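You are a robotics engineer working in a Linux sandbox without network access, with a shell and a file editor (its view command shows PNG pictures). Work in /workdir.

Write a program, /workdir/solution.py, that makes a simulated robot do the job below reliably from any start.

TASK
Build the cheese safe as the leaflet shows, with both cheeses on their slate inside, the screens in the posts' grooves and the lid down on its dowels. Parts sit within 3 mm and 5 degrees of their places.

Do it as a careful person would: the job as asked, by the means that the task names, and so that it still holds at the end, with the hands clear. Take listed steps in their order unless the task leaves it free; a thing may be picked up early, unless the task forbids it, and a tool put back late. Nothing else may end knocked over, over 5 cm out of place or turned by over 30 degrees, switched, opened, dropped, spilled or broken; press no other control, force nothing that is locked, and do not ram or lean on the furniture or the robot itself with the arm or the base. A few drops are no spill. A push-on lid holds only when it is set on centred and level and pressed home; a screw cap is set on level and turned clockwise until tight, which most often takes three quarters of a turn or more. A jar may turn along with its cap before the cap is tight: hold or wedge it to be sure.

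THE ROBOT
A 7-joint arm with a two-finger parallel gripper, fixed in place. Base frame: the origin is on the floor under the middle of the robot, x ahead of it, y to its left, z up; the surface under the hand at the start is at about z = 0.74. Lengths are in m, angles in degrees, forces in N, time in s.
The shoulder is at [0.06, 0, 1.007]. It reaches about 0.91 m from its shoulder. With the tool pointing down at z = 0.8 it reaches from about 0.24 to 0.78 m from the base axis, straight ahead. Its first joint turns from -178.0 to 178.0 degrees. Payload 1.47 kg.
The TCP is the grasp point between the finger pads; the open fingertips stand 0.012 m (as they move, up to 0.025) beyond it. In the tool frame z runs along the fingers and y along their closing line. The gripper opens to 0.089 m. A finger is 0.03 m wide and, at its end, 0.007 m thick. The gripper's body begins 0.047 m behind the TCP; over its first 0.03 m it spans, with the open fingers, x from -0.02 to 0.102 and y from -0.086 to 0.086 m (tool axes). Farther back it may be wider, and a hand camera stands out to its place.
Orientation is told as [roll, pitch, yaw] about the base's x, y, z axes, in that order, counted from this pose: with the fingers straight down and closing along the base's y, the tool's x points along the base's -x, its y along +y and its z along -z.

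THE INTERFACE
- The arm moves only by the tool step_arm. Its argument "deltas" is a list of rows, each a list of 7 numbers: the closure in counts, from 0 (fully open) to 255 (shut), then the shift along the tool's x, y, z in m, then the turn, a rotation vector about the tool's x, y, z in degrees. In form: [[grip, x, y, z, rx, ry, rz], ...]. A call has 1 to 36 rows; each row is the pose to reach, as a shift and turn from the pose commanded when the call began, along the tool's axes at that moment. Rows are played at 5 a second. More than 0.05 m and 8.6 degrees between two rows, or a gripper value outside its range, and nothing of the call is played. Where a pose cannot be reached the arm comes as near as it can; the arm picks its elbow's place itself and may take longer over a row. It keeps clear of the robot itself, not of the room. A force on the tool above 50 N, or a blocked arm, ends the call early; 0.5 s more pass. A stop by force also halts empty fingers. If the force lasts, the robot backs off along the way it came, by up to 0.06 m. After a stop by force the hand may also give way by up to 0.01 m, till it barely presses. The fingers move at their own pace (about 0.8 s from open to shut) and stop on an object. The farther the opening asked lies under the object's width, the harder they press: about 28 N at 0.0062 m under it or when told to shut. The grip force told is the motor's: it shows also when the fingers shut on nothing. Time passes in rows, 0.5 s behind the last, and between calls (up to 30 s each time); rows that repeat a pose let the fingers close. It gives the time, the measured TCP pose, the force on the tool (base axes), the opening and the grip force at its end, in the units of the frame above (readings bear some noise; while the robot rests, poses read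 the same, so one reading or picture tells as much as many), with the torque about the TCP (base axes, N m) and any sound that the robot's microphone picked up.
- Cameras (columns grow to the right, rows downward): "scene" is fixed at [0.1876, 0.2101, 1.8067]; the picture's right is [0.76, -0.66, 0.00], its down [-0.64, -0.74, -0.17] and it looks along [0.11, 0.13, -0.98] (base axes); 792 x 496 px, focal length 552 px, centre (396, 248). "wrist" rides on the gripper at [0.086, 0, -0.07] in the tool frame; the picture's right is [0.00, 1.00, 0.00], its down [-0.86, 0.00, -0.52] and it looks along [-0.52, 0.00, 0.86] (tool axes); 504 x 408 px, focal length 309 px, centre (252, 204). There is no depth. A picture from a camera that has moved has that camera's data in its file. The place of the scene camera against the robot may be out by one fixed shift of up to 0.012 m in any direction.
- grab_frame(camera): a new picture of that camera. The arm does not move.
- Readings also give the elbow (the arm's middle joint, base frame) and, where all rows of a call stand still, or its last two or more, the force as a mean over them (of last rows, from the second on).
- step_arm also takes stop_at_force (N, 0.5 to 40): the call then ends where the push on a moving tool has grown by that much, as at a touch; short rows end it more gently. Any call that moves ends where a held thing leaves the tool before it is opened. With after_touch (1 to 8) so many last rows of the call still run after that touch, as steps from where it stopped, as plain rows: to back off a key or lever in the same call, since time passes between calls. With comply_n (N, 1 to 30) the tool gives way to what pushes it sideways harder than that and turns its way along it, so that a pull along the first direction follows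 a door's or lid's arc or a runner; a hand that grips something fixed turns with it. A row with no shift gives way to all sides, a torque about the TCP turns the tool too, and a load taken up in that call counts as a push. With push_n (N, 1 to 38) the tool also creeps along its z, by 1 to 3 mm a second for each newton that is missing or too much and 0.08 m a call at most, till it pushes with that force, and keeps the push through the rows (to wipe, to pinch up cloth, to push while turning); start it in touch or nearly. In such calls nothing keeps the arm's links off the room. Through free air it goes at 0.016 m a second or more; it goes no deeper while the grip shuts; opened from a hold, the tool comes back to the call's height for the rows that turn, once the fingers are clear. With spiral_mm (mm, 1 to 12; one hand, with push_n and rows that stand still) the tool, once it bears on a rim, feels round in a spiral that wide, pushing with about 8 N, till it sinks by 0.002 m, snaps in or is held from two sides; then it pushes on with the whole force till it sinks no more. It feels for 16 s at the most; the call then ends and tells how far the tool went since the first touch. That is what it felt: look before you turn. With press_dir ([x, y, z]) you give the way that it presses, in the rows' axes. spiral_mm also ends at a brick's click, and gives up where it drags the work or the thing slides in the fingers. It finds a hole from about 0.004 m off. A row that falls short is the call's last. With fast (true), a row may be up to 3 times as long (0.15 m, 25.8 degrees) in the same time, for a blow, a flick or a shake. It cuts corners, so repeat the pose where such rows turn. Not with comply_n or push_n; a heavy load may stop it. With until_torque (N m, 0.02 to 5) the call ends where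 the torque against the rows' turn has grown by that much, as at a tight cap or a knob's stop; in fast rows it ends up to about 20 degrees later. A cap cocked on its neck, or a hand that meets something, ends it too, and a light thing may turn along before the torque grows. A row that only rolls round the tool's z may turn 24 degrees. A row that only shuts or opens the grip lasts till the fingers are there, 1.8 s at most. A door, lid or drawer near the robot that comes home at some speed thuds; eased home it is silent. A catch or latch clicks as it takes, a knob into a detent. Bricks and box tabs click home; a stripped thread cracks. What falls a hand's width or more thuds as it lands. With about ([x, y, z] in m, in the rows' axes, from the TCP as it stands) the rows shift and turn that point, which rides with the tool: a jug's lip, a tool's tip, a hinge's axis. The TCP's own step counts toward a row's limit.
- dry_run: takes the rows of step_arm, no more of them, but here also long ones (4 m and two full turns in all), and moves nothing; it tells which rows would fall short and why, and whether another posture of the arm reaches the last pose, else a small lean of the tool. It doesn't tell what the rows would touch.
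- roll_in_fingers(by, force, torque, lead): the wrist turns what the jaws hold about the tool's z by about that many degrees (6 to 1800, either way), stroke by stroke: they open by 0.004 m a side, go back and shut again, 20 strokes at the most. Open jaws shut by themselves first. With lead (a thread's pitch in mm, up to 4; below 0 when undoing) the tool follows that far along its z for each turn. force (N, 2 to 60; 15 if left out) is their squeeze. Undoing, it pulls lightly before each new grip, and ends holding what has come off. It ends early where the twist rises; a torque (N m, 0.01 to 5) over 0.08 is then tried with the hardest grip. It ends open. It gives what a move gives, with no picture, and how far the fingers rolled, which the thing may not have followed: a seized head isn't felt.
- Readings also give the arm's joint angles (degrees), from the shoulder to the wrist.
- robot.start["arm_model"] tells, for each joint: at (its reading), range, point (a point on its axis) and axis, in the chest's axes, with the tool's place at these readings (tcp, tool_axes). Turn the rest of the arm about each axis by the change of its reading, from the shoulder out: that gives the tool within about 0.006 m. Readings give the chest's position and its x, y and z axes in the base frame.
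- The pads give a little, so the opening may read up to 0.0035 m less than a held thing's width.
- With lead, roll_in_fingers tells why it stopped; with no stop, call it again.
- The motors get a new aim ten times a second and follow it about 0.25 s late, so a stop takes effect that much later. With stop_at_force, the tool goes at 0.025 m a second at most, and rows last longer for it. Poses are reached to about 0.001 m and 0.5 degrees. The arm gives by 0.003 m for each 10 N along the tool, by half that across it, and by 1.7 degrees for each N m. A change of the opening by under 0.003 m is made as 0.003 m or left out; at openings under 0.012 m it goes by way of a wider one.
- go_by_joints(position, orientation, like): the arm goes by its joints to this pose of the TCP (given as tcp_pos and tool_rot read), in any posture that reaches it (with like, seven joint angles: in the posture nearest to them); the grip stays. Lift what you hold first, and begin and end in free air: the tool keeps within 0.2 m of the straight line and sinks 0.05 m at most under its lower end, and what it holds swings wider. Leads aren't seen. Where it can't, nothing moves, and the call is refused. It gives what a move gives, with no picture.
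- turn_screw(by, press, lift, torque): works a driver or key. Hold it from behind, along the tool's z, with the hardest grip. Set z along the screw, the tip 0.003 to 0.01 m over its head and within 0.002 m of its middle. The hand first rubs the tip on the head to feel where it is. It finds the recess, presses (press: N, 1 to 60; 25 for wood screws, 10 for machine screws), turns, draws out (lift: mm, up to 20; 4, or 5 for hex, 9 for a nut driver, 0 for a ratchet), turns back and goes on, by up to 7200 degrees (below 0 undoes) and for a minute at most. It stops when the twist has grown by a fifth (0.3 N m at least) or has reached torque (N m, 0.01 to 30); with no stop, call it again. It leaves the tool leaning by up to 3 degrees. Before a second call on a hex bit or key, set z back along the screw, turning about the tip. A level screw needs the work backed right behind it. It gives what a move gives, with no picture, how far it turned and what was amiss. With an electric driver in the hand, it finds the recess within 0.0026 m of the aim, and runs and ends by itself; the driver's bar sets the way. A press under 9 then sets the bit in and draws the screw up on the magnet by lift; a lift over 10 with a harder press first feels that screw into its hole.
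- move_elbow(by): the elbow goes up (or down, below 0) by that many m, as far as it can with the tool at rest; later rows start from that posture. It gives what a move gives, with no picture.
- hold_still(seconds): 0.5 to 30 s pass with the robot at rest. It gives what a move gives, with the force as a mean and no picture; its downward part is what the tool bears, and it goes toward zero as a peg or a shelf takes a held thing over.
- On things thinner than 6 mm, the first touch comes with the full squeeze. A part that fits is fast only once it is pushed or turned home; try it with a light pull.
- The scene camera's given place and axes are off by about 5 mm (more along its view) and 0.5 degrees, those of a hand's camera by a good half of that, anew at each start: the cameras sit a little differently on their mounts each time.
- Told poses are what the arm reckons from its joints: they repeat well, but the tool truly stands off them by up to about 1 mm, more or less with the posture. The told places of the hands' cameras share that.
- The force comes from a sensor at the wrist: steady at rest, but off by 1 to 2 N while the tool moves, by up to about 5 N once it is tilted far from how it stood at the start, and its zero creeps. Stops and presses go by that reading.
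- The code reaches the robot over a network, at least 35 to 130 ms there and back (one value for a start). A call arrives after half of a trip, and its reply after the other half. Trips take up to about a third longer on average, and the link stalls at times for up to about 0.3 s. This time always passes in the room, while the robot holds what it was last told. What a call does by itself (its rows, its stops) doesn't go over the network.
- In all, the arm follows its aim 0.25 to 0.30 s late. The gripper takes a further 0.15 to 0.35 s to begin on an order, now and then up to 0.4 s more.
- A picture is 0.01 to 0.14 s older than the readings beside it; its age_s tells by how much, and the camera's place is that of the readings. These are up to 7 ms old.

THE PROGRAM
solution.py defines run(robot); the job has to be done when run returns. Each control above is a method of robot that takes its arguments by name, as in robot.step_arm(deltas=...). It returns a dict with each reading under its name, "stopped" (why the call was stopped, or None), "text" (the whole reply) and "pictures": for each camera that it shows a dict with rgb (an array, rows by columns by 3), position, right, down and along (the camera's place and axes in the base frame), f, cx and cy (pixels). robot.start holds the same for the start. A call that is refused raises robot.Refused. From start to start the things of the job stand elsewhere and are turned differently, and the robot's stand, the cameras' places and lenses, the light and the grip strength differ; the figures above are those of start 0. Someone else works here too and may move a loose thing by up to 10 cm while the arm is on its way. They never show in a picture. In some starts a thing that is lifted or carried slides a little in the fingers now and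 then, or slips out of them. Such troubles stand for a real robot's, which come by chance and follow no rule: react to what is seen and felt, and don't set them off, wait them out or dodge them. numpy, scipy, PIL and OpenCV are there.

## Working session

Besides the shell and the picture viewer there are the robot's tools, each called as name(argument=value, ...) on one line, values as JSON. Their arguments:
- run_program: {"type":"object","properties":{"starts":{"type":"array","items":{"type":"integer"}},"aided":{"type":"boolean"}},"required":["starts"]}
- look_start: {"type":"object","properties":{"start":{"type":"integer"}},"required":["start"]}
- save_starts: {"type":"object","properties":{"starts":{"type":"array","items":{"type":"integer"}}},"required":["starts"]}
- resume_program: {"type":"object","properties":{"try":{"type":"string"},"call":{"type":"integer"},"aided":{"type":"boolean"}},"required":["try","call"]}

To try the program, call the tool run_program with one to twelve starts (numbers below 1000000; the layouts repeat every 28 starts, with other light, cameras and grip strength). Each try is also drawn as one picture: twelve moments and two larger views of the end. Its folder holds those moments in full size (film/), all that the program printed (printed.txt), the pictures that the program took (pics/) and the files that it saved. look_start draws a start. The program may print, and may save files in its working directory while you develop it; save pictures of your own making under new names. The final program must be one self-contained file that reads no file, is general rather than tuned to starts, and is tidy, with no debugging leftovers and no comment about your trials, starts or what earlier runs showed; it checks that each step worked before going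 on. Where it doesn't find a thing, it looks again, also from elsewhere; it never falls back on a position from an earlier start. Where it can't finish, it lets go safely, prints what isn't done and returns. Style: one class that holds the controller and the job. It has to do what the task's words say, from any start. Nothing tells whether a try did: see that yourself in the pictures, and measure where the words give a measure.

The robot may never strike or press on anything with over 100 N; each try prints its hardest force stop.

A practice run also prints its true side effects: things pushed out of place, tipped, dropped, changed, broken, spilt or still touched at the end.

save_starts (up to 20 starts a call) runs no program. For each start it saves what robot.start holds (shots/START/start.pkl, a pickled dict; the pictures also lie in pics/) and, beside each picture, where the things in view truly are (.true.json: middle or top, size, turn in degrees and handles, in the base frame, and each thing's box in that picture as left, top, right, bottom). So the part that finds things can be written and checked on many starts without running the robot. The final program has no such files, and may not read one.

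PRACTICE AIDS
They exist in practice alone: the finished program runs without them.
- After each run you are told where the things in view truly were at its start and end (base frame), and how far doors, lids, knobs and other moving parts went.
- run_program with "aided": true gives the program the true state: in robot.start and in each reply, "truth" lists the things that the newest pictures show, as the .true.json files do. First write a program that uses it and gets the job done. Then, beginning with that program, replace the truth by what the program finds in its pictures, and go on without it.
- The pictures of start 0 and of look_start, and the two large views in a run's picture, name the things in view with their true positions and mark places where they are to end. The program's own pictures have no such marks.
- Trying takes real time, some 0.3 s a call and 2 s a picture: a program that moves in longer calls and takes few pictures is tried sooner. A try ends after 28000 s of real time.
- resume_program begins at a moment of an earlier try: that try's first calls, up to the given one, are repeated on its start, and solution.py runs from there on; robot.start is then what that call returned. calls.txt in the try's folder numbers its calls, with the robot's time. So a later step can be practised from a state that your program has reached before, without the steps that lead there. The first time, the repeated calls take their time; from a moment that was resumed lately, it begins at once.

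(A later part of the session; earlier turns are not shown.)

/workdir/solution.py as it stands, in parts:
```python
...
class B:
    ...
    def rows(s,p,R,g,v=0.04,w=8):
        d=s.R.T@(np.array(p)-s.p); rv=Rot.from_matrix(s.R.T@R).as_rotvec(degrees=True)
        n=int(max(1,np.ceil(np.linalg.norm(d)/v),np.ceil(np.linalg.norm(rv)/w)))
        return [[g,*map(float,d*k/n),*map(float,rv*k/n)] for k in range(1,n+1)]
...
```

View /workdir/v/a.png

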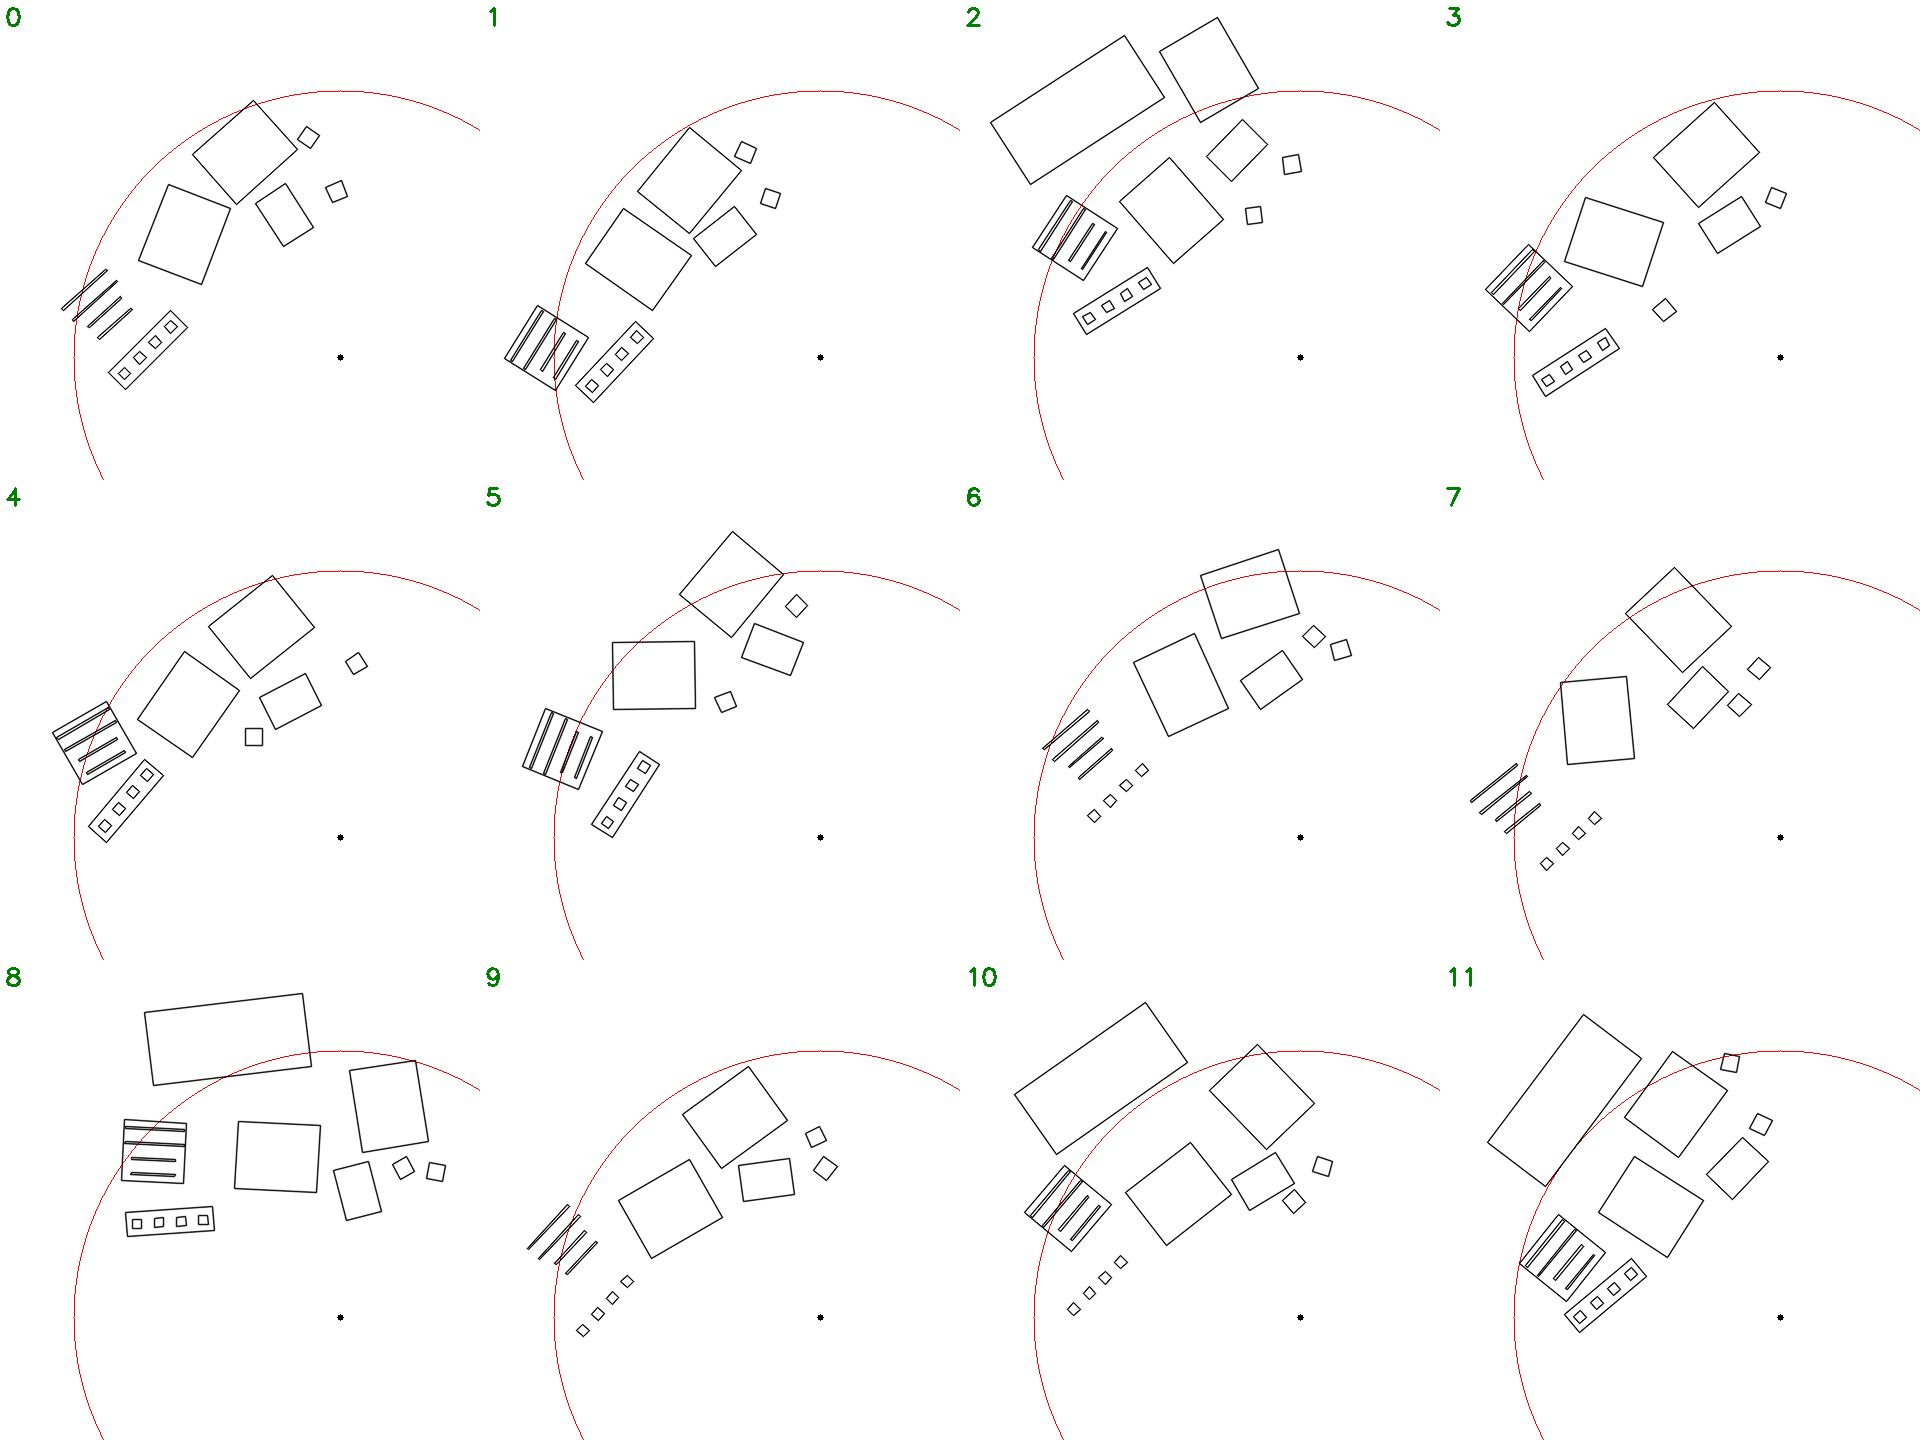

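View /workdir/v/b.png

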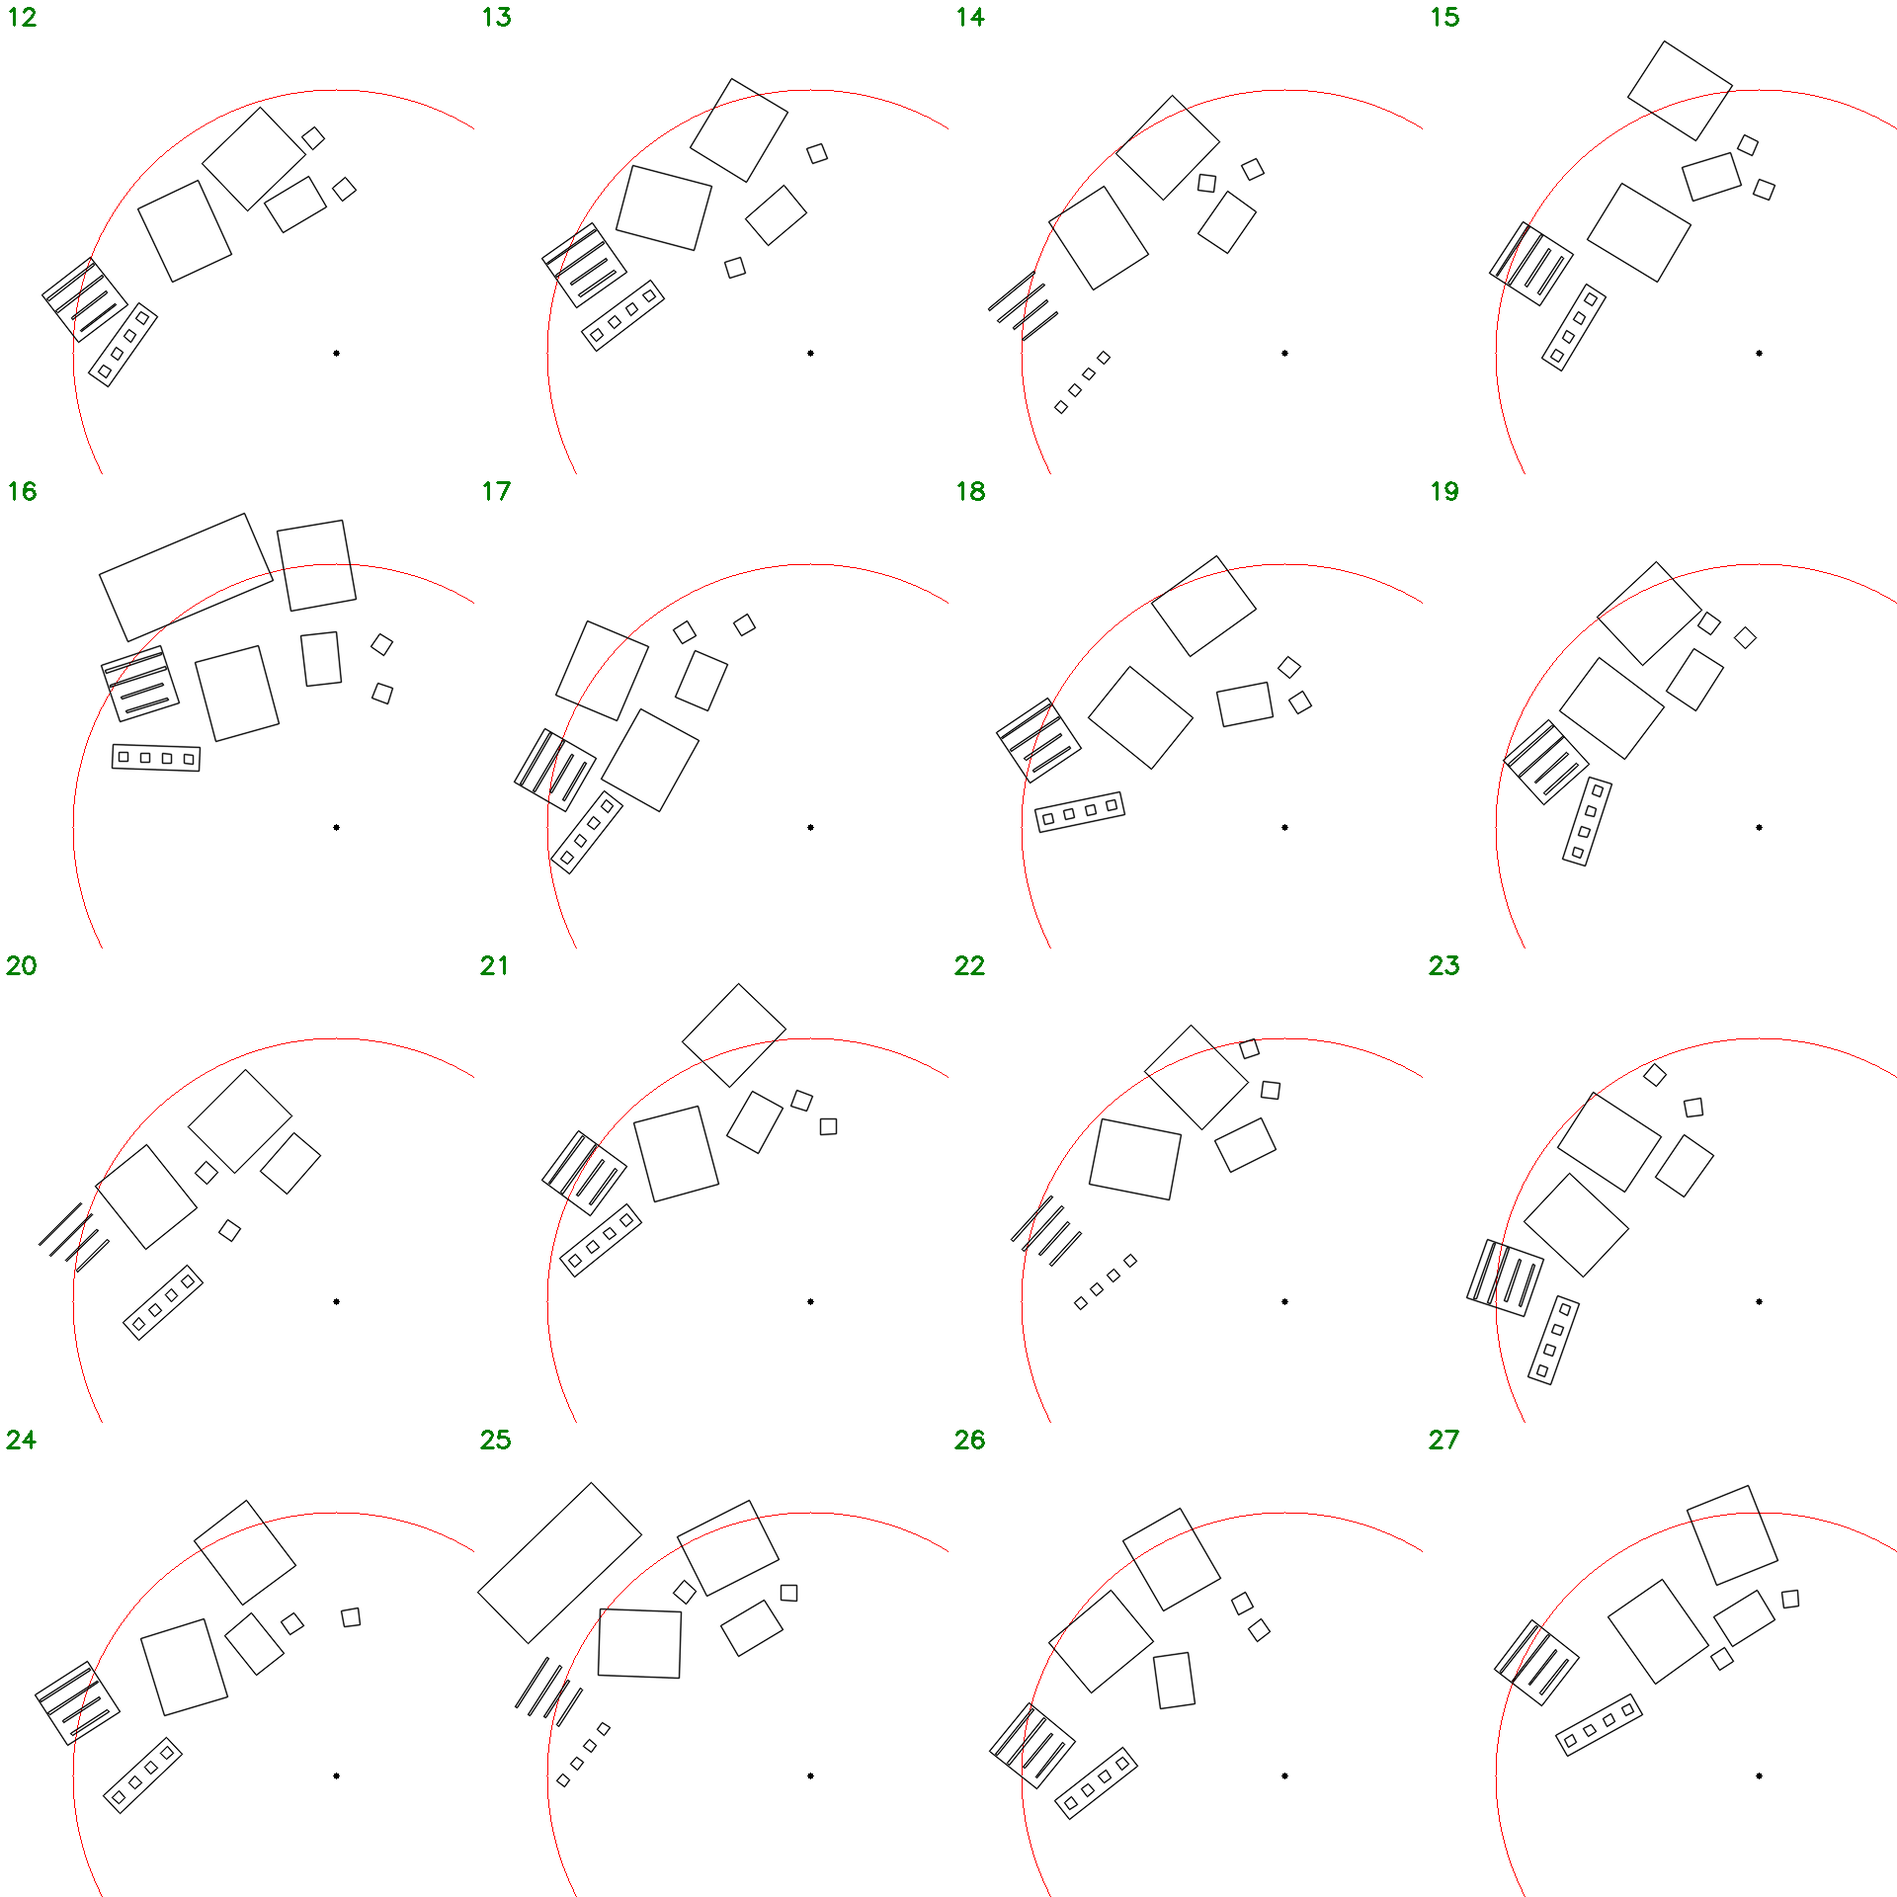

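```bash
cd /workdir; cat > proto.py <<'E'
import numpy as np, cv2, pickle
from scipy.spatial.transform import Rotation as Rot
np.set_printoptions(precision=4,suppress=True,linewidth=170)
SH=np.array([0.06,0,1.007])
def pose(p=(0,0,0),yaw=0,pitch=0,roll=0):
    T=np.eye(4);T[:3,:3]=Rot.from_euler('xyz',[roll,pitch,yaw],degrees=True).as_matrix();T[:3,3]=p;return T
DOWN=np.diag([-1.,1,-1,1])
inv=np.linalg.inv
def shifted(T,x=0,y=0,z=0):
    T=T.copy();T[:3,3]+=(x,y,z);return T
def az(p): return np.degrees(np.arctan2(p[1],p[0]-SH[0]))
def rad(p): return np.hypot(p[0]-SH[0],p[1])
def wrap(a): return (a+180)%360-180
def yaw_of(T): return np.degrees(np.arctan2(-T[0,1],T[1,1]))
def twist(T): return wrap(az(T[:3,3])-yaw_of(T)-180)
def stretch(T):
    d=T[:3,3]-0.247*T[:3,2]-SH; a=d@T[:3,2]
    return np.hypot(a,np.linalg.norm(d-a*T[:3,2])-0.076)
def cnt(w): return int(np.clip(round(255*(1-w/0.0889)),0,255))
class B:
    def __init__(s,robot):
        s.r=robot; s.g=0; s.take(robot.start); s.cmd=s.T.copy(); s.truth=robot.start.get('truth',[]); s.n=0
    def take(s,o):
        s.o=o;a=o['tool_rot'];s.T=pose(o['tcp_pos'],a[2],a[1],a[0])@DOWN;return o
    def play(s,poses,**kw):
        for i in range(0,len(poses),36):
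            part=poses[i:i+36];rows=[]
            for P in part:
                D=inv(s.cmd)@P
                rows.append([s.g,*map(float,D[:3,3]),*map(float,Rot.from_matrix(D[:3,:3]).as_rotvec(degrees=True))])
            o=s.take(s.r.step_arm(deltas=rows,**kw));P=part[-1]
            D=inv(P)@s.T;rv=Rot.from_matrix(D[:3,:3]).as_rotvec()
            if o['stopped'] or 'out of reach' in o['text'] or np.linalg.norm(D[:3,3])>0.004:
                s.cmd=s.T.copy()
                if 'changed by as much' not in o['text']: print('  !',o['text'][:260].replace('\n',' '),D[:3,3])
                return False
            E=np.eye(4);E[:3,:3]=Rot.from_rotvec(rv*.3).as_matrix();E[:3,3]=D[:3,3]*.3;s.cmd=P@E
        return True
    def line(s,A,B,v=0.04,w=8):
        rv=Rot.from_matrix(A[:3,:3].T@B[:3,:3]).as_rotvec();d=B[:3,3]-A[:3,3]
        n=int(max(1,np.ceil(np.linalg.norm(d)/v),np.ceil(np.degrees(np.linalg.norm(rv))/w)));out=[]
        for k in np.arange(1,n+1)/n:
            P=np.eye(4);P[:3,:3]=A[:3,:3]@Rot.from_rotvec(rv*k).as_matrix();P[:3,3]=A[:3,3]+d*k;out.append(P)
        return out
    def move(s,T,v=0.04,**kw): return s.play(s.line(s.cmd,T,v),**kw)
    def arc(s,A,B,v=0.04):
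        def split(T):
            p=T[:3,3];L=T[:3,:3]@(pose(yaw=yaw_of(T))@DOWN)[:3,:3].T
            L=pose(yaw=-az(p))[:3,:3]@Rot.from_matrix(L).as_rotvec()
            return np.r_[rad(p),az(p),p[2],twist(T),L]
        def join(q):
            Z=pose(yaw=q[1])[:3,:3];T=pose(Z@[q[0],0,0]+[SH[0],0,q[2]],q[1]-q[3]-180)@DOWN
            T[:3,:3]=Rot.from_rotvec(Z@q[4:]).as_matrix()@T[:3,:3];return T
        a,b=split(A),split(B);d=b-a
        n=int(max(1,np.ceil(np.linalg.norm([d[0],d[2],np.radians(d[1])*max(a[0],b[0])])/v),np.ceil(np.hypot(d[1]-d[3],np.degrees(np.linalg.norm(d[4:])))/7.5)))
        return [join(a+d*k/n) for k in range(1,n+1)]
    def go(s,T,z=None,v=0.04):
        A=s.cmd;ps=[]
        if z is not None:
            if A[2,3]<z: U=shifted(A,z=z-A[2,3]);ps+=s.line(A,U,v);A=U
            V=shifted(T,z=max(0,z-T[2,3]));ps+=s.arc(A,V,v)+s.line(V,T,v)
        else: ps=s.arc(A,T,v)
        return s.play(ps)
    def grip(s,w):
        s.g=cnt(w);s.play([s.cmd]);return s.o['opening']
    def snap(s,name=None,cam='wrist'):
        o=s.r.grab_frame(camera=cam); o["reading"]={k:v for k,v in s.o.items() if k!="pictures"}
        s.truth=o.get('truth',[])
        if name:
            pickle.dump(o,open(name+'.pkl','wb'));cv2.imwrite(name+'.png',o['pictures'][cam]['rgb'][:,:,::-1])
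        return o['pictures'][cam]
    def say(s,t):
        o=s.o; print(t,'t',o['t'],'p',o['tcp_pos'],o['tool_rot'],'F',o['force'],'T',o['wrist_torque'],'open',o['opening'],o['gripper_force'],'el',o['elbow'][2],o.get('sound') or '')
    def things(s,name): return [t for t in s.truth if t['name']==name]
    def best(s,T,step=180,want=0):
        c=[T@pose(yaw=a) for a in range(0,360,step)]
        return min(c,key=lambda P:abs(twist(P)-want))
def P(t,z=None):
    c=t['centre'];return pose([c[0],c[1],c[2] if z is None else z],t['yaw'])
E
cat proto.py > solution.py; cat >> solution.py <<'E'
def run(robot):
    b=B(robot)
    sh=sorted(b.things('short screen'),key=lambda t:rad(t['centre']))
    lo=sorted(b.things('long screen'),key=lambda t:rad(t['centre']))
    G=b.best(P(sh[1],0.867)@DOWN);print(twist(G),stretch(G))
    b.g=cnt(0.022)
    b.go(shifted(G,z=0.045),0.95);b.say('above');b.snap('a0')
    b.move(G,stop_at_force=5);b.say('down');b.grip(0);b.say('grip');b.snap('a1')
    n=G[:3,1]*np.sign(-G[:2,1]@G[:2,3])
    for k in range(1,4):
        b.move(shifted(G,*(n*0.004*k)),stop_at_force=10);b.say('drag')
    b.snap('a2');print([(t['name'],t['centre'],t['tilt']) for t in b.truth if 'screen' in t['name']])
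    b.move(G);b.grip(0.022);b.move(shifted(G,z=0.05))
    # leaning pinch on the far screen
    F=b.best(P(lo[1],0.862)@DOWN)
    for lean in range(0,40):
        c=[F@pose(roll=sg*lean)@pose((0,0,-0.019)) for sg in (1,-1)]
        H=min(c,key=stretch)
        if stretch(shifted(H,z=0.03))<0.643: break
    print('lean',lean)
    b.go(H@pose((0,0,-0.03)));b.say('over');b.snap('b0')
    b.move(H,stop_at_force=5);b.say('down');b.grip(0);b.say('grip');b.snap('b1')
    for k in range(1,7):
        b.move(shifted(H,z=0.005*k),stop_at_force=25);b.say('lift')
    b.snap('b2');print([(t['name'],t['centre'],t['tilt']) for t in b.truth if 'screen' in t['name']])
E
```

```text
(no output)
```

run_program(starts=[5], aided=true)

```text
start 5: the program ran to its end; ended at 25 s after 24 calls; force stops 0; side effects: safe long is still touched; picture: runs/009_start5/film.png
truly, at the start (base frame, m): cheese safe base middle [0.486, 0.437, 0.75], turned -89.0 degrees; grooved post middle [0.099, 0.559, 0.818], turned -33.0 degrees; grooved post middle [0.147, 0.527, 0.818], turned -33.0 degrees; grooved post middle [0.196, 0.495, 0.818], turned -33.0 degrees; grooved post middle [0.244, 0.463, 0.818], turned -33.0 degrees; short screen middle [0.269, 0.622, 0.805], turned -22.0 degrees; short screen middle [0.284, 0.659, 0.805], turned -22.0 degrees; long screen middle [0.299, 0.696, 0.805], turned -22.0 degrees; long screen middle [0.314, 0.733, 0.805], turned -22.0 degrees; cheese slate middle [0.553, 0.125, 0.775], turned -111.0 degrees; round cheese middle [0.416, 0.248, 0.755], turned 22.0 degrees; square cheese middle [0.668, 0.062, 0.753], turned 47.0 degrees; cheese safe lid middle [0.724, 0.232, 0.762], turned -40.0 degrees; post holder middle [0.172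, 0.511, 0.75], turned -33.0 degrees; screen holder middle [0.292, 0.678, 0.754], turned -22.0 degrees
truly, at the end (base frame, m): cheese safe base middle [0.486, 0.437, 0.75], turned -89.0 degrees; grooved post middle [0.196, 0.495, 0.818], turned -33.0 degrees; grooved post middle [0.244, 0.463, 0.818], turned -33.0 degrees; short screen middle [0.268, 0.621, 0.805], turned -22.0 degrees; short screen middle [0.283, 0.658, 0.805], turned -22.0 degrees; long screen middle [0.298, 0.695, 0.805], turned -22.0 degrees; long screen middle [0.317, 0.744, 0.835], turned -22.0 degrees; cheese slate middle [0.553, 0.125, 0.775], turned -111.0 degrees; round cheese middle [0.416, 0.248, 0.755], turned 22.0 degrees; square cheese middle [0.668, 0.062, 0.753], turned 47.0 degrees; cheese safe lid middle [0.724, 0.232, 0.762], turned -40.0 degrees; screen holder middle [0.29, 0.677, 0.754], turned -22.0 degrees; post holder middle [0.172, 0.511, 0.75], turned -33.0 degrees
-86.77335703391087 0.629194344446319
above t 3.4 p [0.2841, 0.6595, 0.9115] [-0.1, 0.1, -21.8] F [0.1, -0.3, -0.2] T [0.04, 0.02, 0.01] open 0.0215 0.0 el 1.1308 
down t 6.0 p [0.2834, 0.6595, 0.8671] [-0.1, 0.1, -21.8] F [0.2, -0.2, -0.2] T [0.02, 0.04, 0.01] open 0.0215 0.0 el 1.1328 
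grip t 7.4 p [0.2833, 0.6596, 0.8673] [0.0, 0.1, -22.3] F [0.0, 0.1, 0.2] T [0.0, 0.01, 0.01] open 0.006 26.7 el 1.1328 
drag t 8.3 p [0.2829, 0.6559, 0.8679] [0.3, 0.2, -22.2] F [0.4, 1.5, 0.1] T [0.19, -0.03, 0.05] open 0.006 26.8 el 1.1419 
drag t 9.3 p [0.2814, 0.6517, 0.8676] [0.2, -0.1, -22.0] F [1.5, 1.2, 0.2] T [0.16, 0.02, -0.02] open 0.006 27.6 el 1.1481 
drag t 10.2 p [0.2797, 0.6486, 0.8676] [0.4, 0.0, -21.9] F [1.3, 1.7, 1.3] T [0.2, 0.0, -0.01] open 0.006 26.8 el 1.155 
[('short screen', [0.266, 0.613, 0.805], 0), ('short screen', [0.281, 0.649, 0.805], 1), ('long screen', [0.296, 0.687, 0.805], 0), ('long screen', [0.311, 0.725, 0.805], 0), ('screen holder', [0.288, 0.669, 0.754], 0)]
lean 16
over t 16.1 p [0.3094, 0.7206, 0.9091] [15.7, -0.3, -21.8] F [0.0, -0.4, 0.2] T [0.06, 0.0, 0.02] open 0.022 0.0 el 1.1281 
down t 18.1 p [0.3124, 0.7281, 0.8797] [16.2, -0.2, -21.9] F [0.0, -0.2, 0.0] T [0.03, 0.0, 0.0] open 0.022 0.1 el 1.1128 
grip t 19.6 p [0.3122, 0.7277, 0.8797] [16.1, -0.2, -21.8] F [-0.5, -0.9, 0.2] T [-0.09, 0.0, 0.0] open 0.0073 27.9 el 1.112 
lift t 20.5 p [0.3119, 0.7282, 0.885] [16.0, -0.2, -21.9] F [-0.5, -1.3, -0.4] T [-0.11, 0.06, 0.0] open 0.0073 28.1 el 1.111 
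lift t 21.5 p [0.3129, 0.7281, 0.8908] [15.6, 0.3, -22.3] F [-0.3, -1.0, 0.0] T [-0.13, 0.06, 0.05] open 0.0073 27.9 el 1.1082 
lift t 22.3 p [0.3116, 0.7284, 0.8953] [16.0, 0.0, -22.2] F [-0.5, -1.0, -0.6] T [-0.03, 0.07, 0.01] open 0.0073 27.5 el 1.1119 
lift t 23.1 p [0.3122, 0.7288, 0.9005] [16.2, 0.0, -22.3] F [0.2, 0.2, -0.2] T [-0.04, 0.01, 0.0] open 0.006 27.4 el 1.113 
lift t 23.9 p [0.3118, 0.7282, 0.9049] [16.2, 0.0, -21.8] F [-0.1, 0.0, -0.7] T [0.0, -0.03, 0.0] open 0.006 27.0 el 1.1139 
lift t 24.8 p [0.3119, 0.7282, 0.9103] [16.3, 0.0, -21.8] F [0.2, 0.0, -0.6] T [0.01, 0.02, 0.01] open 0.006 26.9 el 1.1148 
[('short screen', [0.268, 0.621, 0.805], 0), ('short screen', [0.283, 0.658, 0.805], 0), ('long screen', [0.298, 0.695, 0.805], 0), ('long screen', [0.317, 0.744, 0.835], 12), ('screen holder', [0.29, 0.677, 0.754], 0)]
```

```bash
cd /workdir; cat > job0.py <<'E'
class J(B):
    def note(s,tag,cam='wrist',name=None):
        s.snap(name,cam)
        for t in s.truth:
            old=[u for u in s.known if u['name']==t['name']]
            if not old: s.known.append(t);continue
            u=min(old,key=lambda u:np.linalg.norm(np.subtract(u['centre'],t['centre'])))
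            d=np.linalg.norm(np.subtract(u['centre'],t['centre']))
            if t['name']==s.held and np.linalg.norm(np.subtract(t['centre'],s.T[:3,3]))<0.09 and s.o['opening']>0.003:
                rel=inv(s.T)@np.r_[t['centre'],1]
                print('   held',tag,t['name'],rel[:3],'yaw',round(wrap(t['yaw']-yaw_of(s.T)),1),'tilt',t['tilt'],'open',s.o['opening'],'t',s.o['t']);s.rel=rel[:3];continue
            if d>0.002 and t['name']==s.held and s.cur is not None: u=s.cur
            if d>0.002: print('   MOVED' if u is not s.cur else '   put',tag,t['name'],u['centre'],u['yaw'],'->',t['centre'],t['yaw'],t['tilt'],'t',s.o['t'])
            u.update(t)
    def K(s,name): return sorted([t for t in s.known if t['name']==name],key=lambda t:rad(t['centre']))
    def base(s): return P(s.K('cheese safe base')[0],0.76)
    def lean(s,G,lim=0.640,up=0.03):
        a=az(G[:3,3]);ax=np.array([np.sin(np.radians(a)),-np.cos(np.radians(a)),0])
        for l in range(40):
            H=G.copy();H[:3,:3]=Rot.from_rotvec(ax*l,degrees=True).as_matrix()@G[:3,:3]
            if max(stretch(H),stretch(shifted(H,z=up)))<lim: break
        return H,l
    def pick(s,t,f,op,shut=0,up=0.04,zs=0.94):
        s.cur=t;s.held=None;s.g=cnt(op)
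        for _ in range(4):
            c=list(t['centre']);G=f(t)
            s.go(G@pose((0,0,-up)),zs);s.note('pre',name=f'{s.n:02d}a')
            if np.linalg.norm(np.subtract(c,t['centre']))<0.002: break
        if not s.move(G,stop_at_force=5): s.say('blocked');return None
        s.grip(shut);s.held=t['name'];s.say('grip '+t['name']);return G
    def lift(s,z):
        s.move(shifted(s.cmd,z=0.025),v=0.015);s.move(s.lean(shifted(s.cmd,z=max(0,z-s.cmd[2,3])),up=0)[0]);s.note('lifted',name=f'{s.n:02d}b')
        if s.o['opening']<0.003: s.say('LOST in lift');s.lost();return False
        return True
    def lost(s):
        s.move(shifted(s.cmd,z=0.08));s.note('lost',name=f'{s.n:02d}x');s.note('lost','scene',f'{s.n:02d}y');s.n+=1
    def put(s,f,over,zs,op,force=5):
        H=f();s.go(shifted(H,z=over),zs);s.note('over',name=f'{s.n:02d}c')
        if s.o['opening']<0.003: s.say('LOST in carry');s.lost();return False
        H=f();s.move(shifted(H,z=over));s.move(shifted(H,z=-0.003),stop_at_force=force);print('  put dz',round(s.T[2,3]-H[2,3],4),s.o['force'],s.o['opening'])
        s.snap(f'{s.n:02d}d')
        s.grip(op);s.move(shifted(s.cmd,z=0.05));s.g=cnt(op);h=s.held
        s.o['opening']=0;s.note('after',name=f'{s.n:02d}e');print('  in base',inv(s.base())@np.r_[s.cur['centre'],1],wrap(s.cur['yaw']-s.K('cheese safe base')[0]['yaw']),s.cur['tilt']);s.n+=1
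    def run(s):
        s.known=[dict(t) for t in s.truth];s.held=None;s.cur=None
        for a in (15,45,80):
            s.go(pose((0.06+0.52*np.cos(np.radians(a)),0.52*np.sin(np.radians(a)),1.12),a-180,-10)@DOWN,1.05)
            s.snap(f'S{a}')
            for t in s.truth:
                if not any(u['name']==t['name'] and np.linalg.norm(np.subtract(u['centre'],t['centre']))<0.01 for u in s.known): s.known.append(dict(t));print('new',t)
        corners=sorted([(x,y) for x in(-.085,.085) for y in(-.065,.065)],key=lambda c:-rad((s.base()@[*c,0,1])))
        for t,c in zip(s.K('grooved post'),corners):
            if s.pick(t,lambda t:s.best(P(t,0.86)@DOWN),0.045) is None or not s.lift(1.02): continue
            s.put(lambda:s.best(s.base()@pose((*c,0.10))@DOWN,90),0.02,1.02,0.045)
        t=s.K('cheese slate')[0]
        G=s.pick(t,lambda t:s.best(P(t,0.812)@DOWN,90),0.05)
        if G is not None and s.lift(0.98):
            D=inv(P(t,0.74))@G
            s.put(lambda:min([s.base()@pose(yaw=a)@D for a in(0,180)],key=lambda T:abs(twist(T))),0.015,0.98,0.045)
        for name,x,w in (('round cheese',-.038,0.044),('square cheese',.038,0.042)):
            t=s.K(name)[0]
            G=s.pick(t,lambda t:s.best(P(t,0.765)@DOWN,90),0.07,shut=w-0.003,up=0.06)
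            if G is not None and s.lift(0.94): s.put(lambda:s.best(s.base()@pose((x,0,0.031))@DOWN),0.01,0.94,0.06,3)
        sides=[((x,0),90) for x in(-.085,.085)]+[((0,y),0) for y in(-.065,.065)]
        for t,(c,a) in zip(s.K('short screen')+s.K('long screen'),sides):
            def f(t):
                F=s.best(P(t,0.862)@DOWN)
                for l in range(40):
                    H=min([F@pose(roll=sg*l)@pose((0,0,-0.005 if l<3 else -0.019)) for sg in(1,-1)],key=stretch)
                    if stretch(shifted(H,z=0.03))<0.643: break
                s.l=l;return H
            G=s.pick(t,f,0.022,up=0.03,zs=0.93)
            if G is None: continue
            if s.l>=3:
                print('  lean',s.l);s.move(shifted(G,z=0.03),v=0.01)
                F=s.best(P(t,0.862)@DOWN);n=F[:3,1]*np.sign(-F[:2,1]@(F[:2,3]-SH[:2]))
                k=1 if t is s.K('long screen')[-1] and rad(t['centre'])>0.75 else 0
                Q=shifted(F,*(n*(0.06+0.04*k)),);s.move(shifted(Q,z=0.048),v=0.02);s.snap(f'{s.n:02d}r')
                s.move(shifted(Q,z=0.03),stop_at_force=3);s.say('stand');s.grip(0.013);s.move(shifted(Q,z=0.025));s.grip(0);s.say('regrip')
            s.move(shifted(s.cmd,z=0.025),v=0.015)
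            if not s.lift(1.02): continue
            s.put(lambda:s.best(s.base()@pose((*c,0.119),a)@DOWN),0.132,1.02,0.022)
        t=s.K('cheese safe lid')[0]
        G=s.pick(t,lambda t:s.lean(pose((*t['centre'][:2],0.784),az(t['centre'])-180)@DOWN)[0],0.06)
        if G is not None:
            D=inv(P(t,0.74))@G
            s.move(shifted(G,z=0.05),v=0.02);s.note('lid')
            if s.o['opening']>0.003: s.put(lambda:min([s.base()@pose((0,0,0.116),a)@D for a in(0,180)],key=lambda T:abs(twist(T))),0.02,0.96,0.06,12)
            else: s.lost()
        s.move(shifted(s.cmd,z=0.05));s.note('end',name='end')
def run(robot): J(robot).run()
E
cat proto.py job0.py > solution.py
```

```text
(no output)
```

run_program(starts=[5,0], aided=true)

```text
start 5: the program ran to its end; ended at 270 s after 188 calls; force stops 0; side effects: none; picture: runs/010_start5/film.png
truly, at the start (base frame, m): cheese safe base middle [0.486, 0.437, 0.75], turned -89.0 degrees; grooved post middle [0.099, 0.559, 0.818], turned -33.0 degrees; grooved post middle [0.147, 0.527, 0.818], turned -33.0 degrees; grooved post middle [0.196, 0.495, 0.818], turned -33.0 degrees; grooved post middle [0.244, 0.463, 0.818], turned -33.0 degrees; short screen middle [0.269, 0.622, 0.805], turned -22.0 degrees; short screen middle [0.284, 0.659, 0.805], turned -22.0 degrees; long screen middle [0.299, 0.696, 0.805], turned -22.0 degrees; long screen middle [0.314, 0.733, 0.805], turned -22.0 degrees; cheese slate middle [0.553, 0.125, 0.775], turned -111.0 degrees; round cheese middle [0.416, 0.248, 0.755], turned 22.0 degrees; square cheese middle [0.668, 0.062, 0.753], turned 47.0 degrees; cheese safe lid middle [0.724, 0.232, 0.762], turned -40.0 degrees; post holder middle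 [0.172, 0.511, 0.75], turned -33.0 degrees; screen holder middle [0.292, 0.678, 0.754], turned -22.0 degrees
truly, at the end (base frame, m): cheese safe base middle [0.466, 0.438, 0.75], turned -83.0 degrees; grooved post middle [0.411, 0.346, 0.818], turned -173.0 degrees; grooved post middle [0.54, 0.361, 0.818], turned -173.0 degrees; grooved post middle [0.196, 0.495, 0.818], turned -33.0 degrees; grooved post middle [0.52, 0.53, 0.818], turned -83.0 degrees; short screen middle [0.454, 0.522, 0.817], turned -173.0 degrees; short screen middle [0.476, 0.354, 0.817], turned -173.0 degrees; long screen middle [0.401, 0.429, 0.817], turned -83.0 degrees; long screen middle [0.53, 0.445, 0.817], turned -83.0 degrees; cheese slate middle [0.467, 0.438, 0.795], turned -78.0 degrees; round cheese middle [0.417, 0.249, 0.755], turned 22.0 degrees; square cheese middle [0.47, 0.4, 0.779], turned 97.0 degrees; cheese safe lid middle [0.724, 0.231, 0.762], turned -38.0 degrees; cheese safe leaflet middle [0.752, 0.589, 0.873], turned -45.0 degrees
17] -173.0 0 t 192.4
  in base [ 0.0846 -0.0003  0.057   1.    ] -90.0 0
grip long screen t 201.0 p [0.2975, 0.6935, 0.8807] [7.9, 0.2, -22.2] F [-0.3, -0.5, -0.1] T [-0.03, 0.0, 0.02] open 0.0065 27.2 el 1.122 
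  lean 8
stand t 205.2 p [0.2771, 0.6412, 0.9014] [0.0, -0.2, -22.0] F [0.1, -0.4, 0.4] T [0.02, 0.07, 0.02] open 0.006 27.6 el 1.164 
regrip t 208.4 p [0.2767, 0.6399, 0.8867] [-0.1, 0.3, -21.9] F [0.3, -0.2, 0.2] T [0.04, 0.04, 0.01] open 0.006 26.7 el 1.1631 
   held lifted long screen [-0.0011 -0.0006  0.061 ] yaw 0.0 tilt 4 open 0.006 t 212.6
   MOVED lifted screen holder [0.292, 0.677, 0.754] -22.0 -> [0.292, 0.679, 0.754] -22.0 0 t 212.6
   held over long screen [-0.0015 -0.0006  0.0679] yaw 0.1 tilt 0 open 0.006 t 215.5
  put dz 0.006 [0.1, 0.0, 0.4] 0.006
   put after long screen [0.299, 0.696, 0.805] -22.0 -> [0.401, 0.429, 0.817] -83.0 0 t 225.9
  in base [ 0.001  -0.0656  0.057   1.    ] 0.0 0
grip long screen t 232.1 p [0.3125, 0.7288, 0.8799] [15.8, -0.1, -22.0] F [0.2, -0.8, 0.3] T [-0.06, 0.1, 0.0] open 0.0073 28.0 el 1.103 
  lean 16
stand t 236.7 p [0.2782, 0.6415, 0.9022] [-0.1, -0.2, -22.0] F [0.3, -0.3, 0.0] T [0.04, 0.02, 0.01] open 0.006 27.2 el 1.16 
regrip t 239.9 p [0.2771, 0.6412, 0.8869] [0.0, 0.0, -21.8] F [0.2, 0.0, 0.0] T [0.01, 0.04, 0.01] open 0.006 26.8 el 1.16 
   held lifted long screen [-0.0009  0.0007  0.0594] yaw 0.3 tilt 4 open 0.006 t 243.3
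   MOVED lifted screen holder [0.292, 0.679, 0.754] -22.0 -> [0.294, 0.682, 0.754] -22.0 0 t 243.3
   held over long screen [-0.0017 -0.0005  0.0617] yaw 0.1 tilt 0 open 0.006 t 247.0
  put dz -0.0005 [0.3, -0.1, 0.5] 0.006
   put after long screen [0.315, 0.734, 0.805] -22.0 -> [0.53, 0.445, 0.817] -83.0 0 t 256.8
  in base [0.0009 0.0644 0.057  1.    ] 0.0 0
grip cheese safe lid t 265.5 p [0.7245, 0.2314, 0.7842] [0.1, 0.0, -160.8] F [0.6, 0.4, 0.1] T [0.08, 0.02, -0.03] open 0.0295 28.2 el 1.0991 
  ! t: 266.9 tcp_pos: [0.7243, 0.2307, 0.8343] tool_rot: [0.0, 0.0, -160.8] force: [-0.2, -0.4, -0.1] wrist_torque: [0.07, -0.03, 0.01] opening: 0.0 gripper_force: 22.5 joint angles: [19.6, 58.7, -1.0, 49.4, 0.8, 71.9, -0.4] elbow: [0.3221, 0.092, 1.114] joints al [-0.0001  0.0013 -0.0003]
  ! t: 269.4 tcp_pos: [0.7227, 0.2301, 0.9308] tool_rot: [0.0, 0.0, -160.8] force: [0.0, -0.2, 0.1] wrist_torque: [0.04, 0.0, 0.01] opening: 0.0 gripper_force: 22.2 joint angles: [19.4, 62.5, -0.8, 26.7, 0.7, 90.8, -0.2] elbow: [0.328, 0.094, 1.096] out of reach,  [-0.0018  0.0001  0.0334]

start 0: the program ran to its end; ended at 270 s after 191 calls; force stops 0; side effects: none; picture: runs/010_start0/film.png
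truly, at the start (base frame, m): cheese safe base middle [0.383, 0.409, 0.75], turned 159.0 degrees; grooved post middle [0.017, 0.567, 0.818], turned -45.0 degrees; grooved post middle [0.058, 0.527, 0.818], turned -45.0 degrees; grooved post middle [0.099, 0.486, 0.818], turned -45.0 degrees; grooved post middle [0.14, 0.445, 0.818], turned -45.0 degrees; short screen middle [0.148, 0.592, 0.805], turned -48.0 degrees; short screen middle [0.178, 0.619, 0.805], turned -48.0 degrees; long screen middle [0.208, 0.645, 0.805], turned -48.0 degrees; long screen middle [0.237, 0.672, 0.805], turned -48.0 degrees; cheese slate middle [0.434, 0.145, 0.775], turned 33.0 degrees; round cheese middle [0.495, 0.008, 0.755], turned 113.0 degrees; square cheese middle [0.638, 0.083, 0.753], turned 57.0 degrees; cheese safe lid middle [0.599, 0.25, 0.762], turned -48.0 degrees; post holder middle [0.079, 0.506, 0.75], turned -45.0 degrees
truly, at the end (base frame, m): cheese safe base middle [0.383, 0.409, 0.75], turned 159.0 degrees; grooved post middle [0.28, 0.38, 0.818], turned -111.0 degrees; grooved post middle [0.439, 0.317, 0.818], turned -112.0 degrees; grooved post middle [0.328, 0.5, 0.818], turned -112.0 degrees; grooved post middle [0.486, 0.438, 0.818], turned -112.0 degrees; cheese safe lid middle [0.383, 0.408, 0.897], turned -21.0 degrees; cheese safe leaflet middle [0.488, 0.685, 0.873], turned -53.0 degrees; screen holder middle [0.193, 0.632, 0.754], turned -48.0 degrees; post holder middle [0.079, 0.506, 0.75], turned -45.0 degrees
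90.0 0
grip short screen t 158.2 p [0.1477, 0.5912, 0.8672] [0.0, 0.2, -47.6] F [-0.1, 0.2, 0.4] T [-0.03, -0.01, 0.0] open 0.006 27.3 el 1.222 
   held lifted short screen [-0.0001  0.0017  0.0612] yaw -0.3 tilt 0 open 0.006 t 161.5
   held over short screen [0.0007 0.0009 0.0622] yaw 0.2 tilt 0 open 0.006 t 164.9
  put dz -0.0001 [0.2, 0.2, 0.5] 0.006
   put after short screen [0.148, 0.592, 0.805] -48.0 -> [0.463, 0.379, 0.817] -111.0 0 t 175.0
  in base [-0.0854 -0.0007  0.057   1.    ] 90.0 0
grip short screen t 181.9 p [0.1774, 0.6184, 0.8659] [-0.1, -0.2, -47.8] F [-0.1, 0.2, 0.5] T [-0.04, 0.0, -0.01] open 0.006 26.7 el 1.1969 
   held lifted short screen [0.0003 0.0006 0.0611] yaw -0.1 tilt 0 open 0.006 t 185.4
   held over short screen [0.0009 0.0012 0.0602] yaw -0.0 tilt 0 open 0.006 t 188.2
  put dz -0.0013 [0.5, 0.9, 3.3] 0.006
   put after short screen [0.178, 0.619, 0.805] -48.0 -> [0.305, 0.441, 0.817] -111.0 0 t 197.9
  in base [ 0.0843 -0.0019  0.057   1.    ] 90.0 0
grip long screen t 204.3 p [0.2082, 0.6448, 0.8659] [0.0, -0.1, -48.1] F [-0.6, -0.1, 0.1] T [-0.03, -0.04, 0.01] open 0.006 26.4 el 1.1679 
   held lifted long screen [0.0013 0.0013 0.0595] yaw 0.2 tilt 1 open 0.006 t 207.6
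   held over long screen [0.0034 0.0003 0.0613] yaw -0.1 tilt 0 open 0.006 t 213.0
  put dz -0.0011 [-2.2, 1.0, 1.3] 0.006
   put after long screen [0.208, 0.645, 0.805] -48.0 -> [0.408, 0.469, 0.817] 159.0 0 t 222.7
  in base [-0.0018 -0.065   0.057   1.    ] 0.0 0
grip long screen t 233.1 p [0.2377, 0.6715, 0.8661] [0.1, -0.2, -48.1] F [-0.1, -0.1, 0.2] T [-0.04, 0.02, 0.0] open 0.006 26.8 el 1.125 
   held lifted long screen [0.0014 0.0012 0.06  ] yaw 0.4 tilt 7 open 0.006 t 236.4
   held over long screen [ 0.0024 -0.0005  0.0611] yaw -0.4 tilt 0 open 0.006 t 241.8
  put dz -0.0006 [-1.8, 0.7, 1.5] 0.006
   put after long screen [0.237, 0.672, 0.805] -48.0 -> [0.36, 0.349, 0.817] 159.0 0 t 251.7
  in base [-0.      0.0643  0.057   1.    ] 0.0 0
grip cheese safe lid t 258.9 p [0.5992, 0.2507, 0.7846] [0.2, 0.1, -155.1] F [-0.5, 0.5, 0.3] T [0.06, 0.0, -0.02] open 0.0296 28.1 el 1.2101 
   held lid cheese safe lid [-0.0001  0.0009  0.0221] yaw 107.1 tilt 0 open 0.0296 t 260.1
   held over cheese safe lid [-0.0009  0.0009  0.0223] yaw 107.9 tilt 0 open 0.0296 t 263.6
  put dz -0.0005 [-0.9, 0.3, 2.4] 0.0296
   put after cheese safe lid [0.599, 0.25, 0.762] -48.0 -> [0.383, 0.408, 0.897] -21.0 0 t 269.0
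  in base [-0.0004  0.0009  0.137   1.    ] -180.0 0
```

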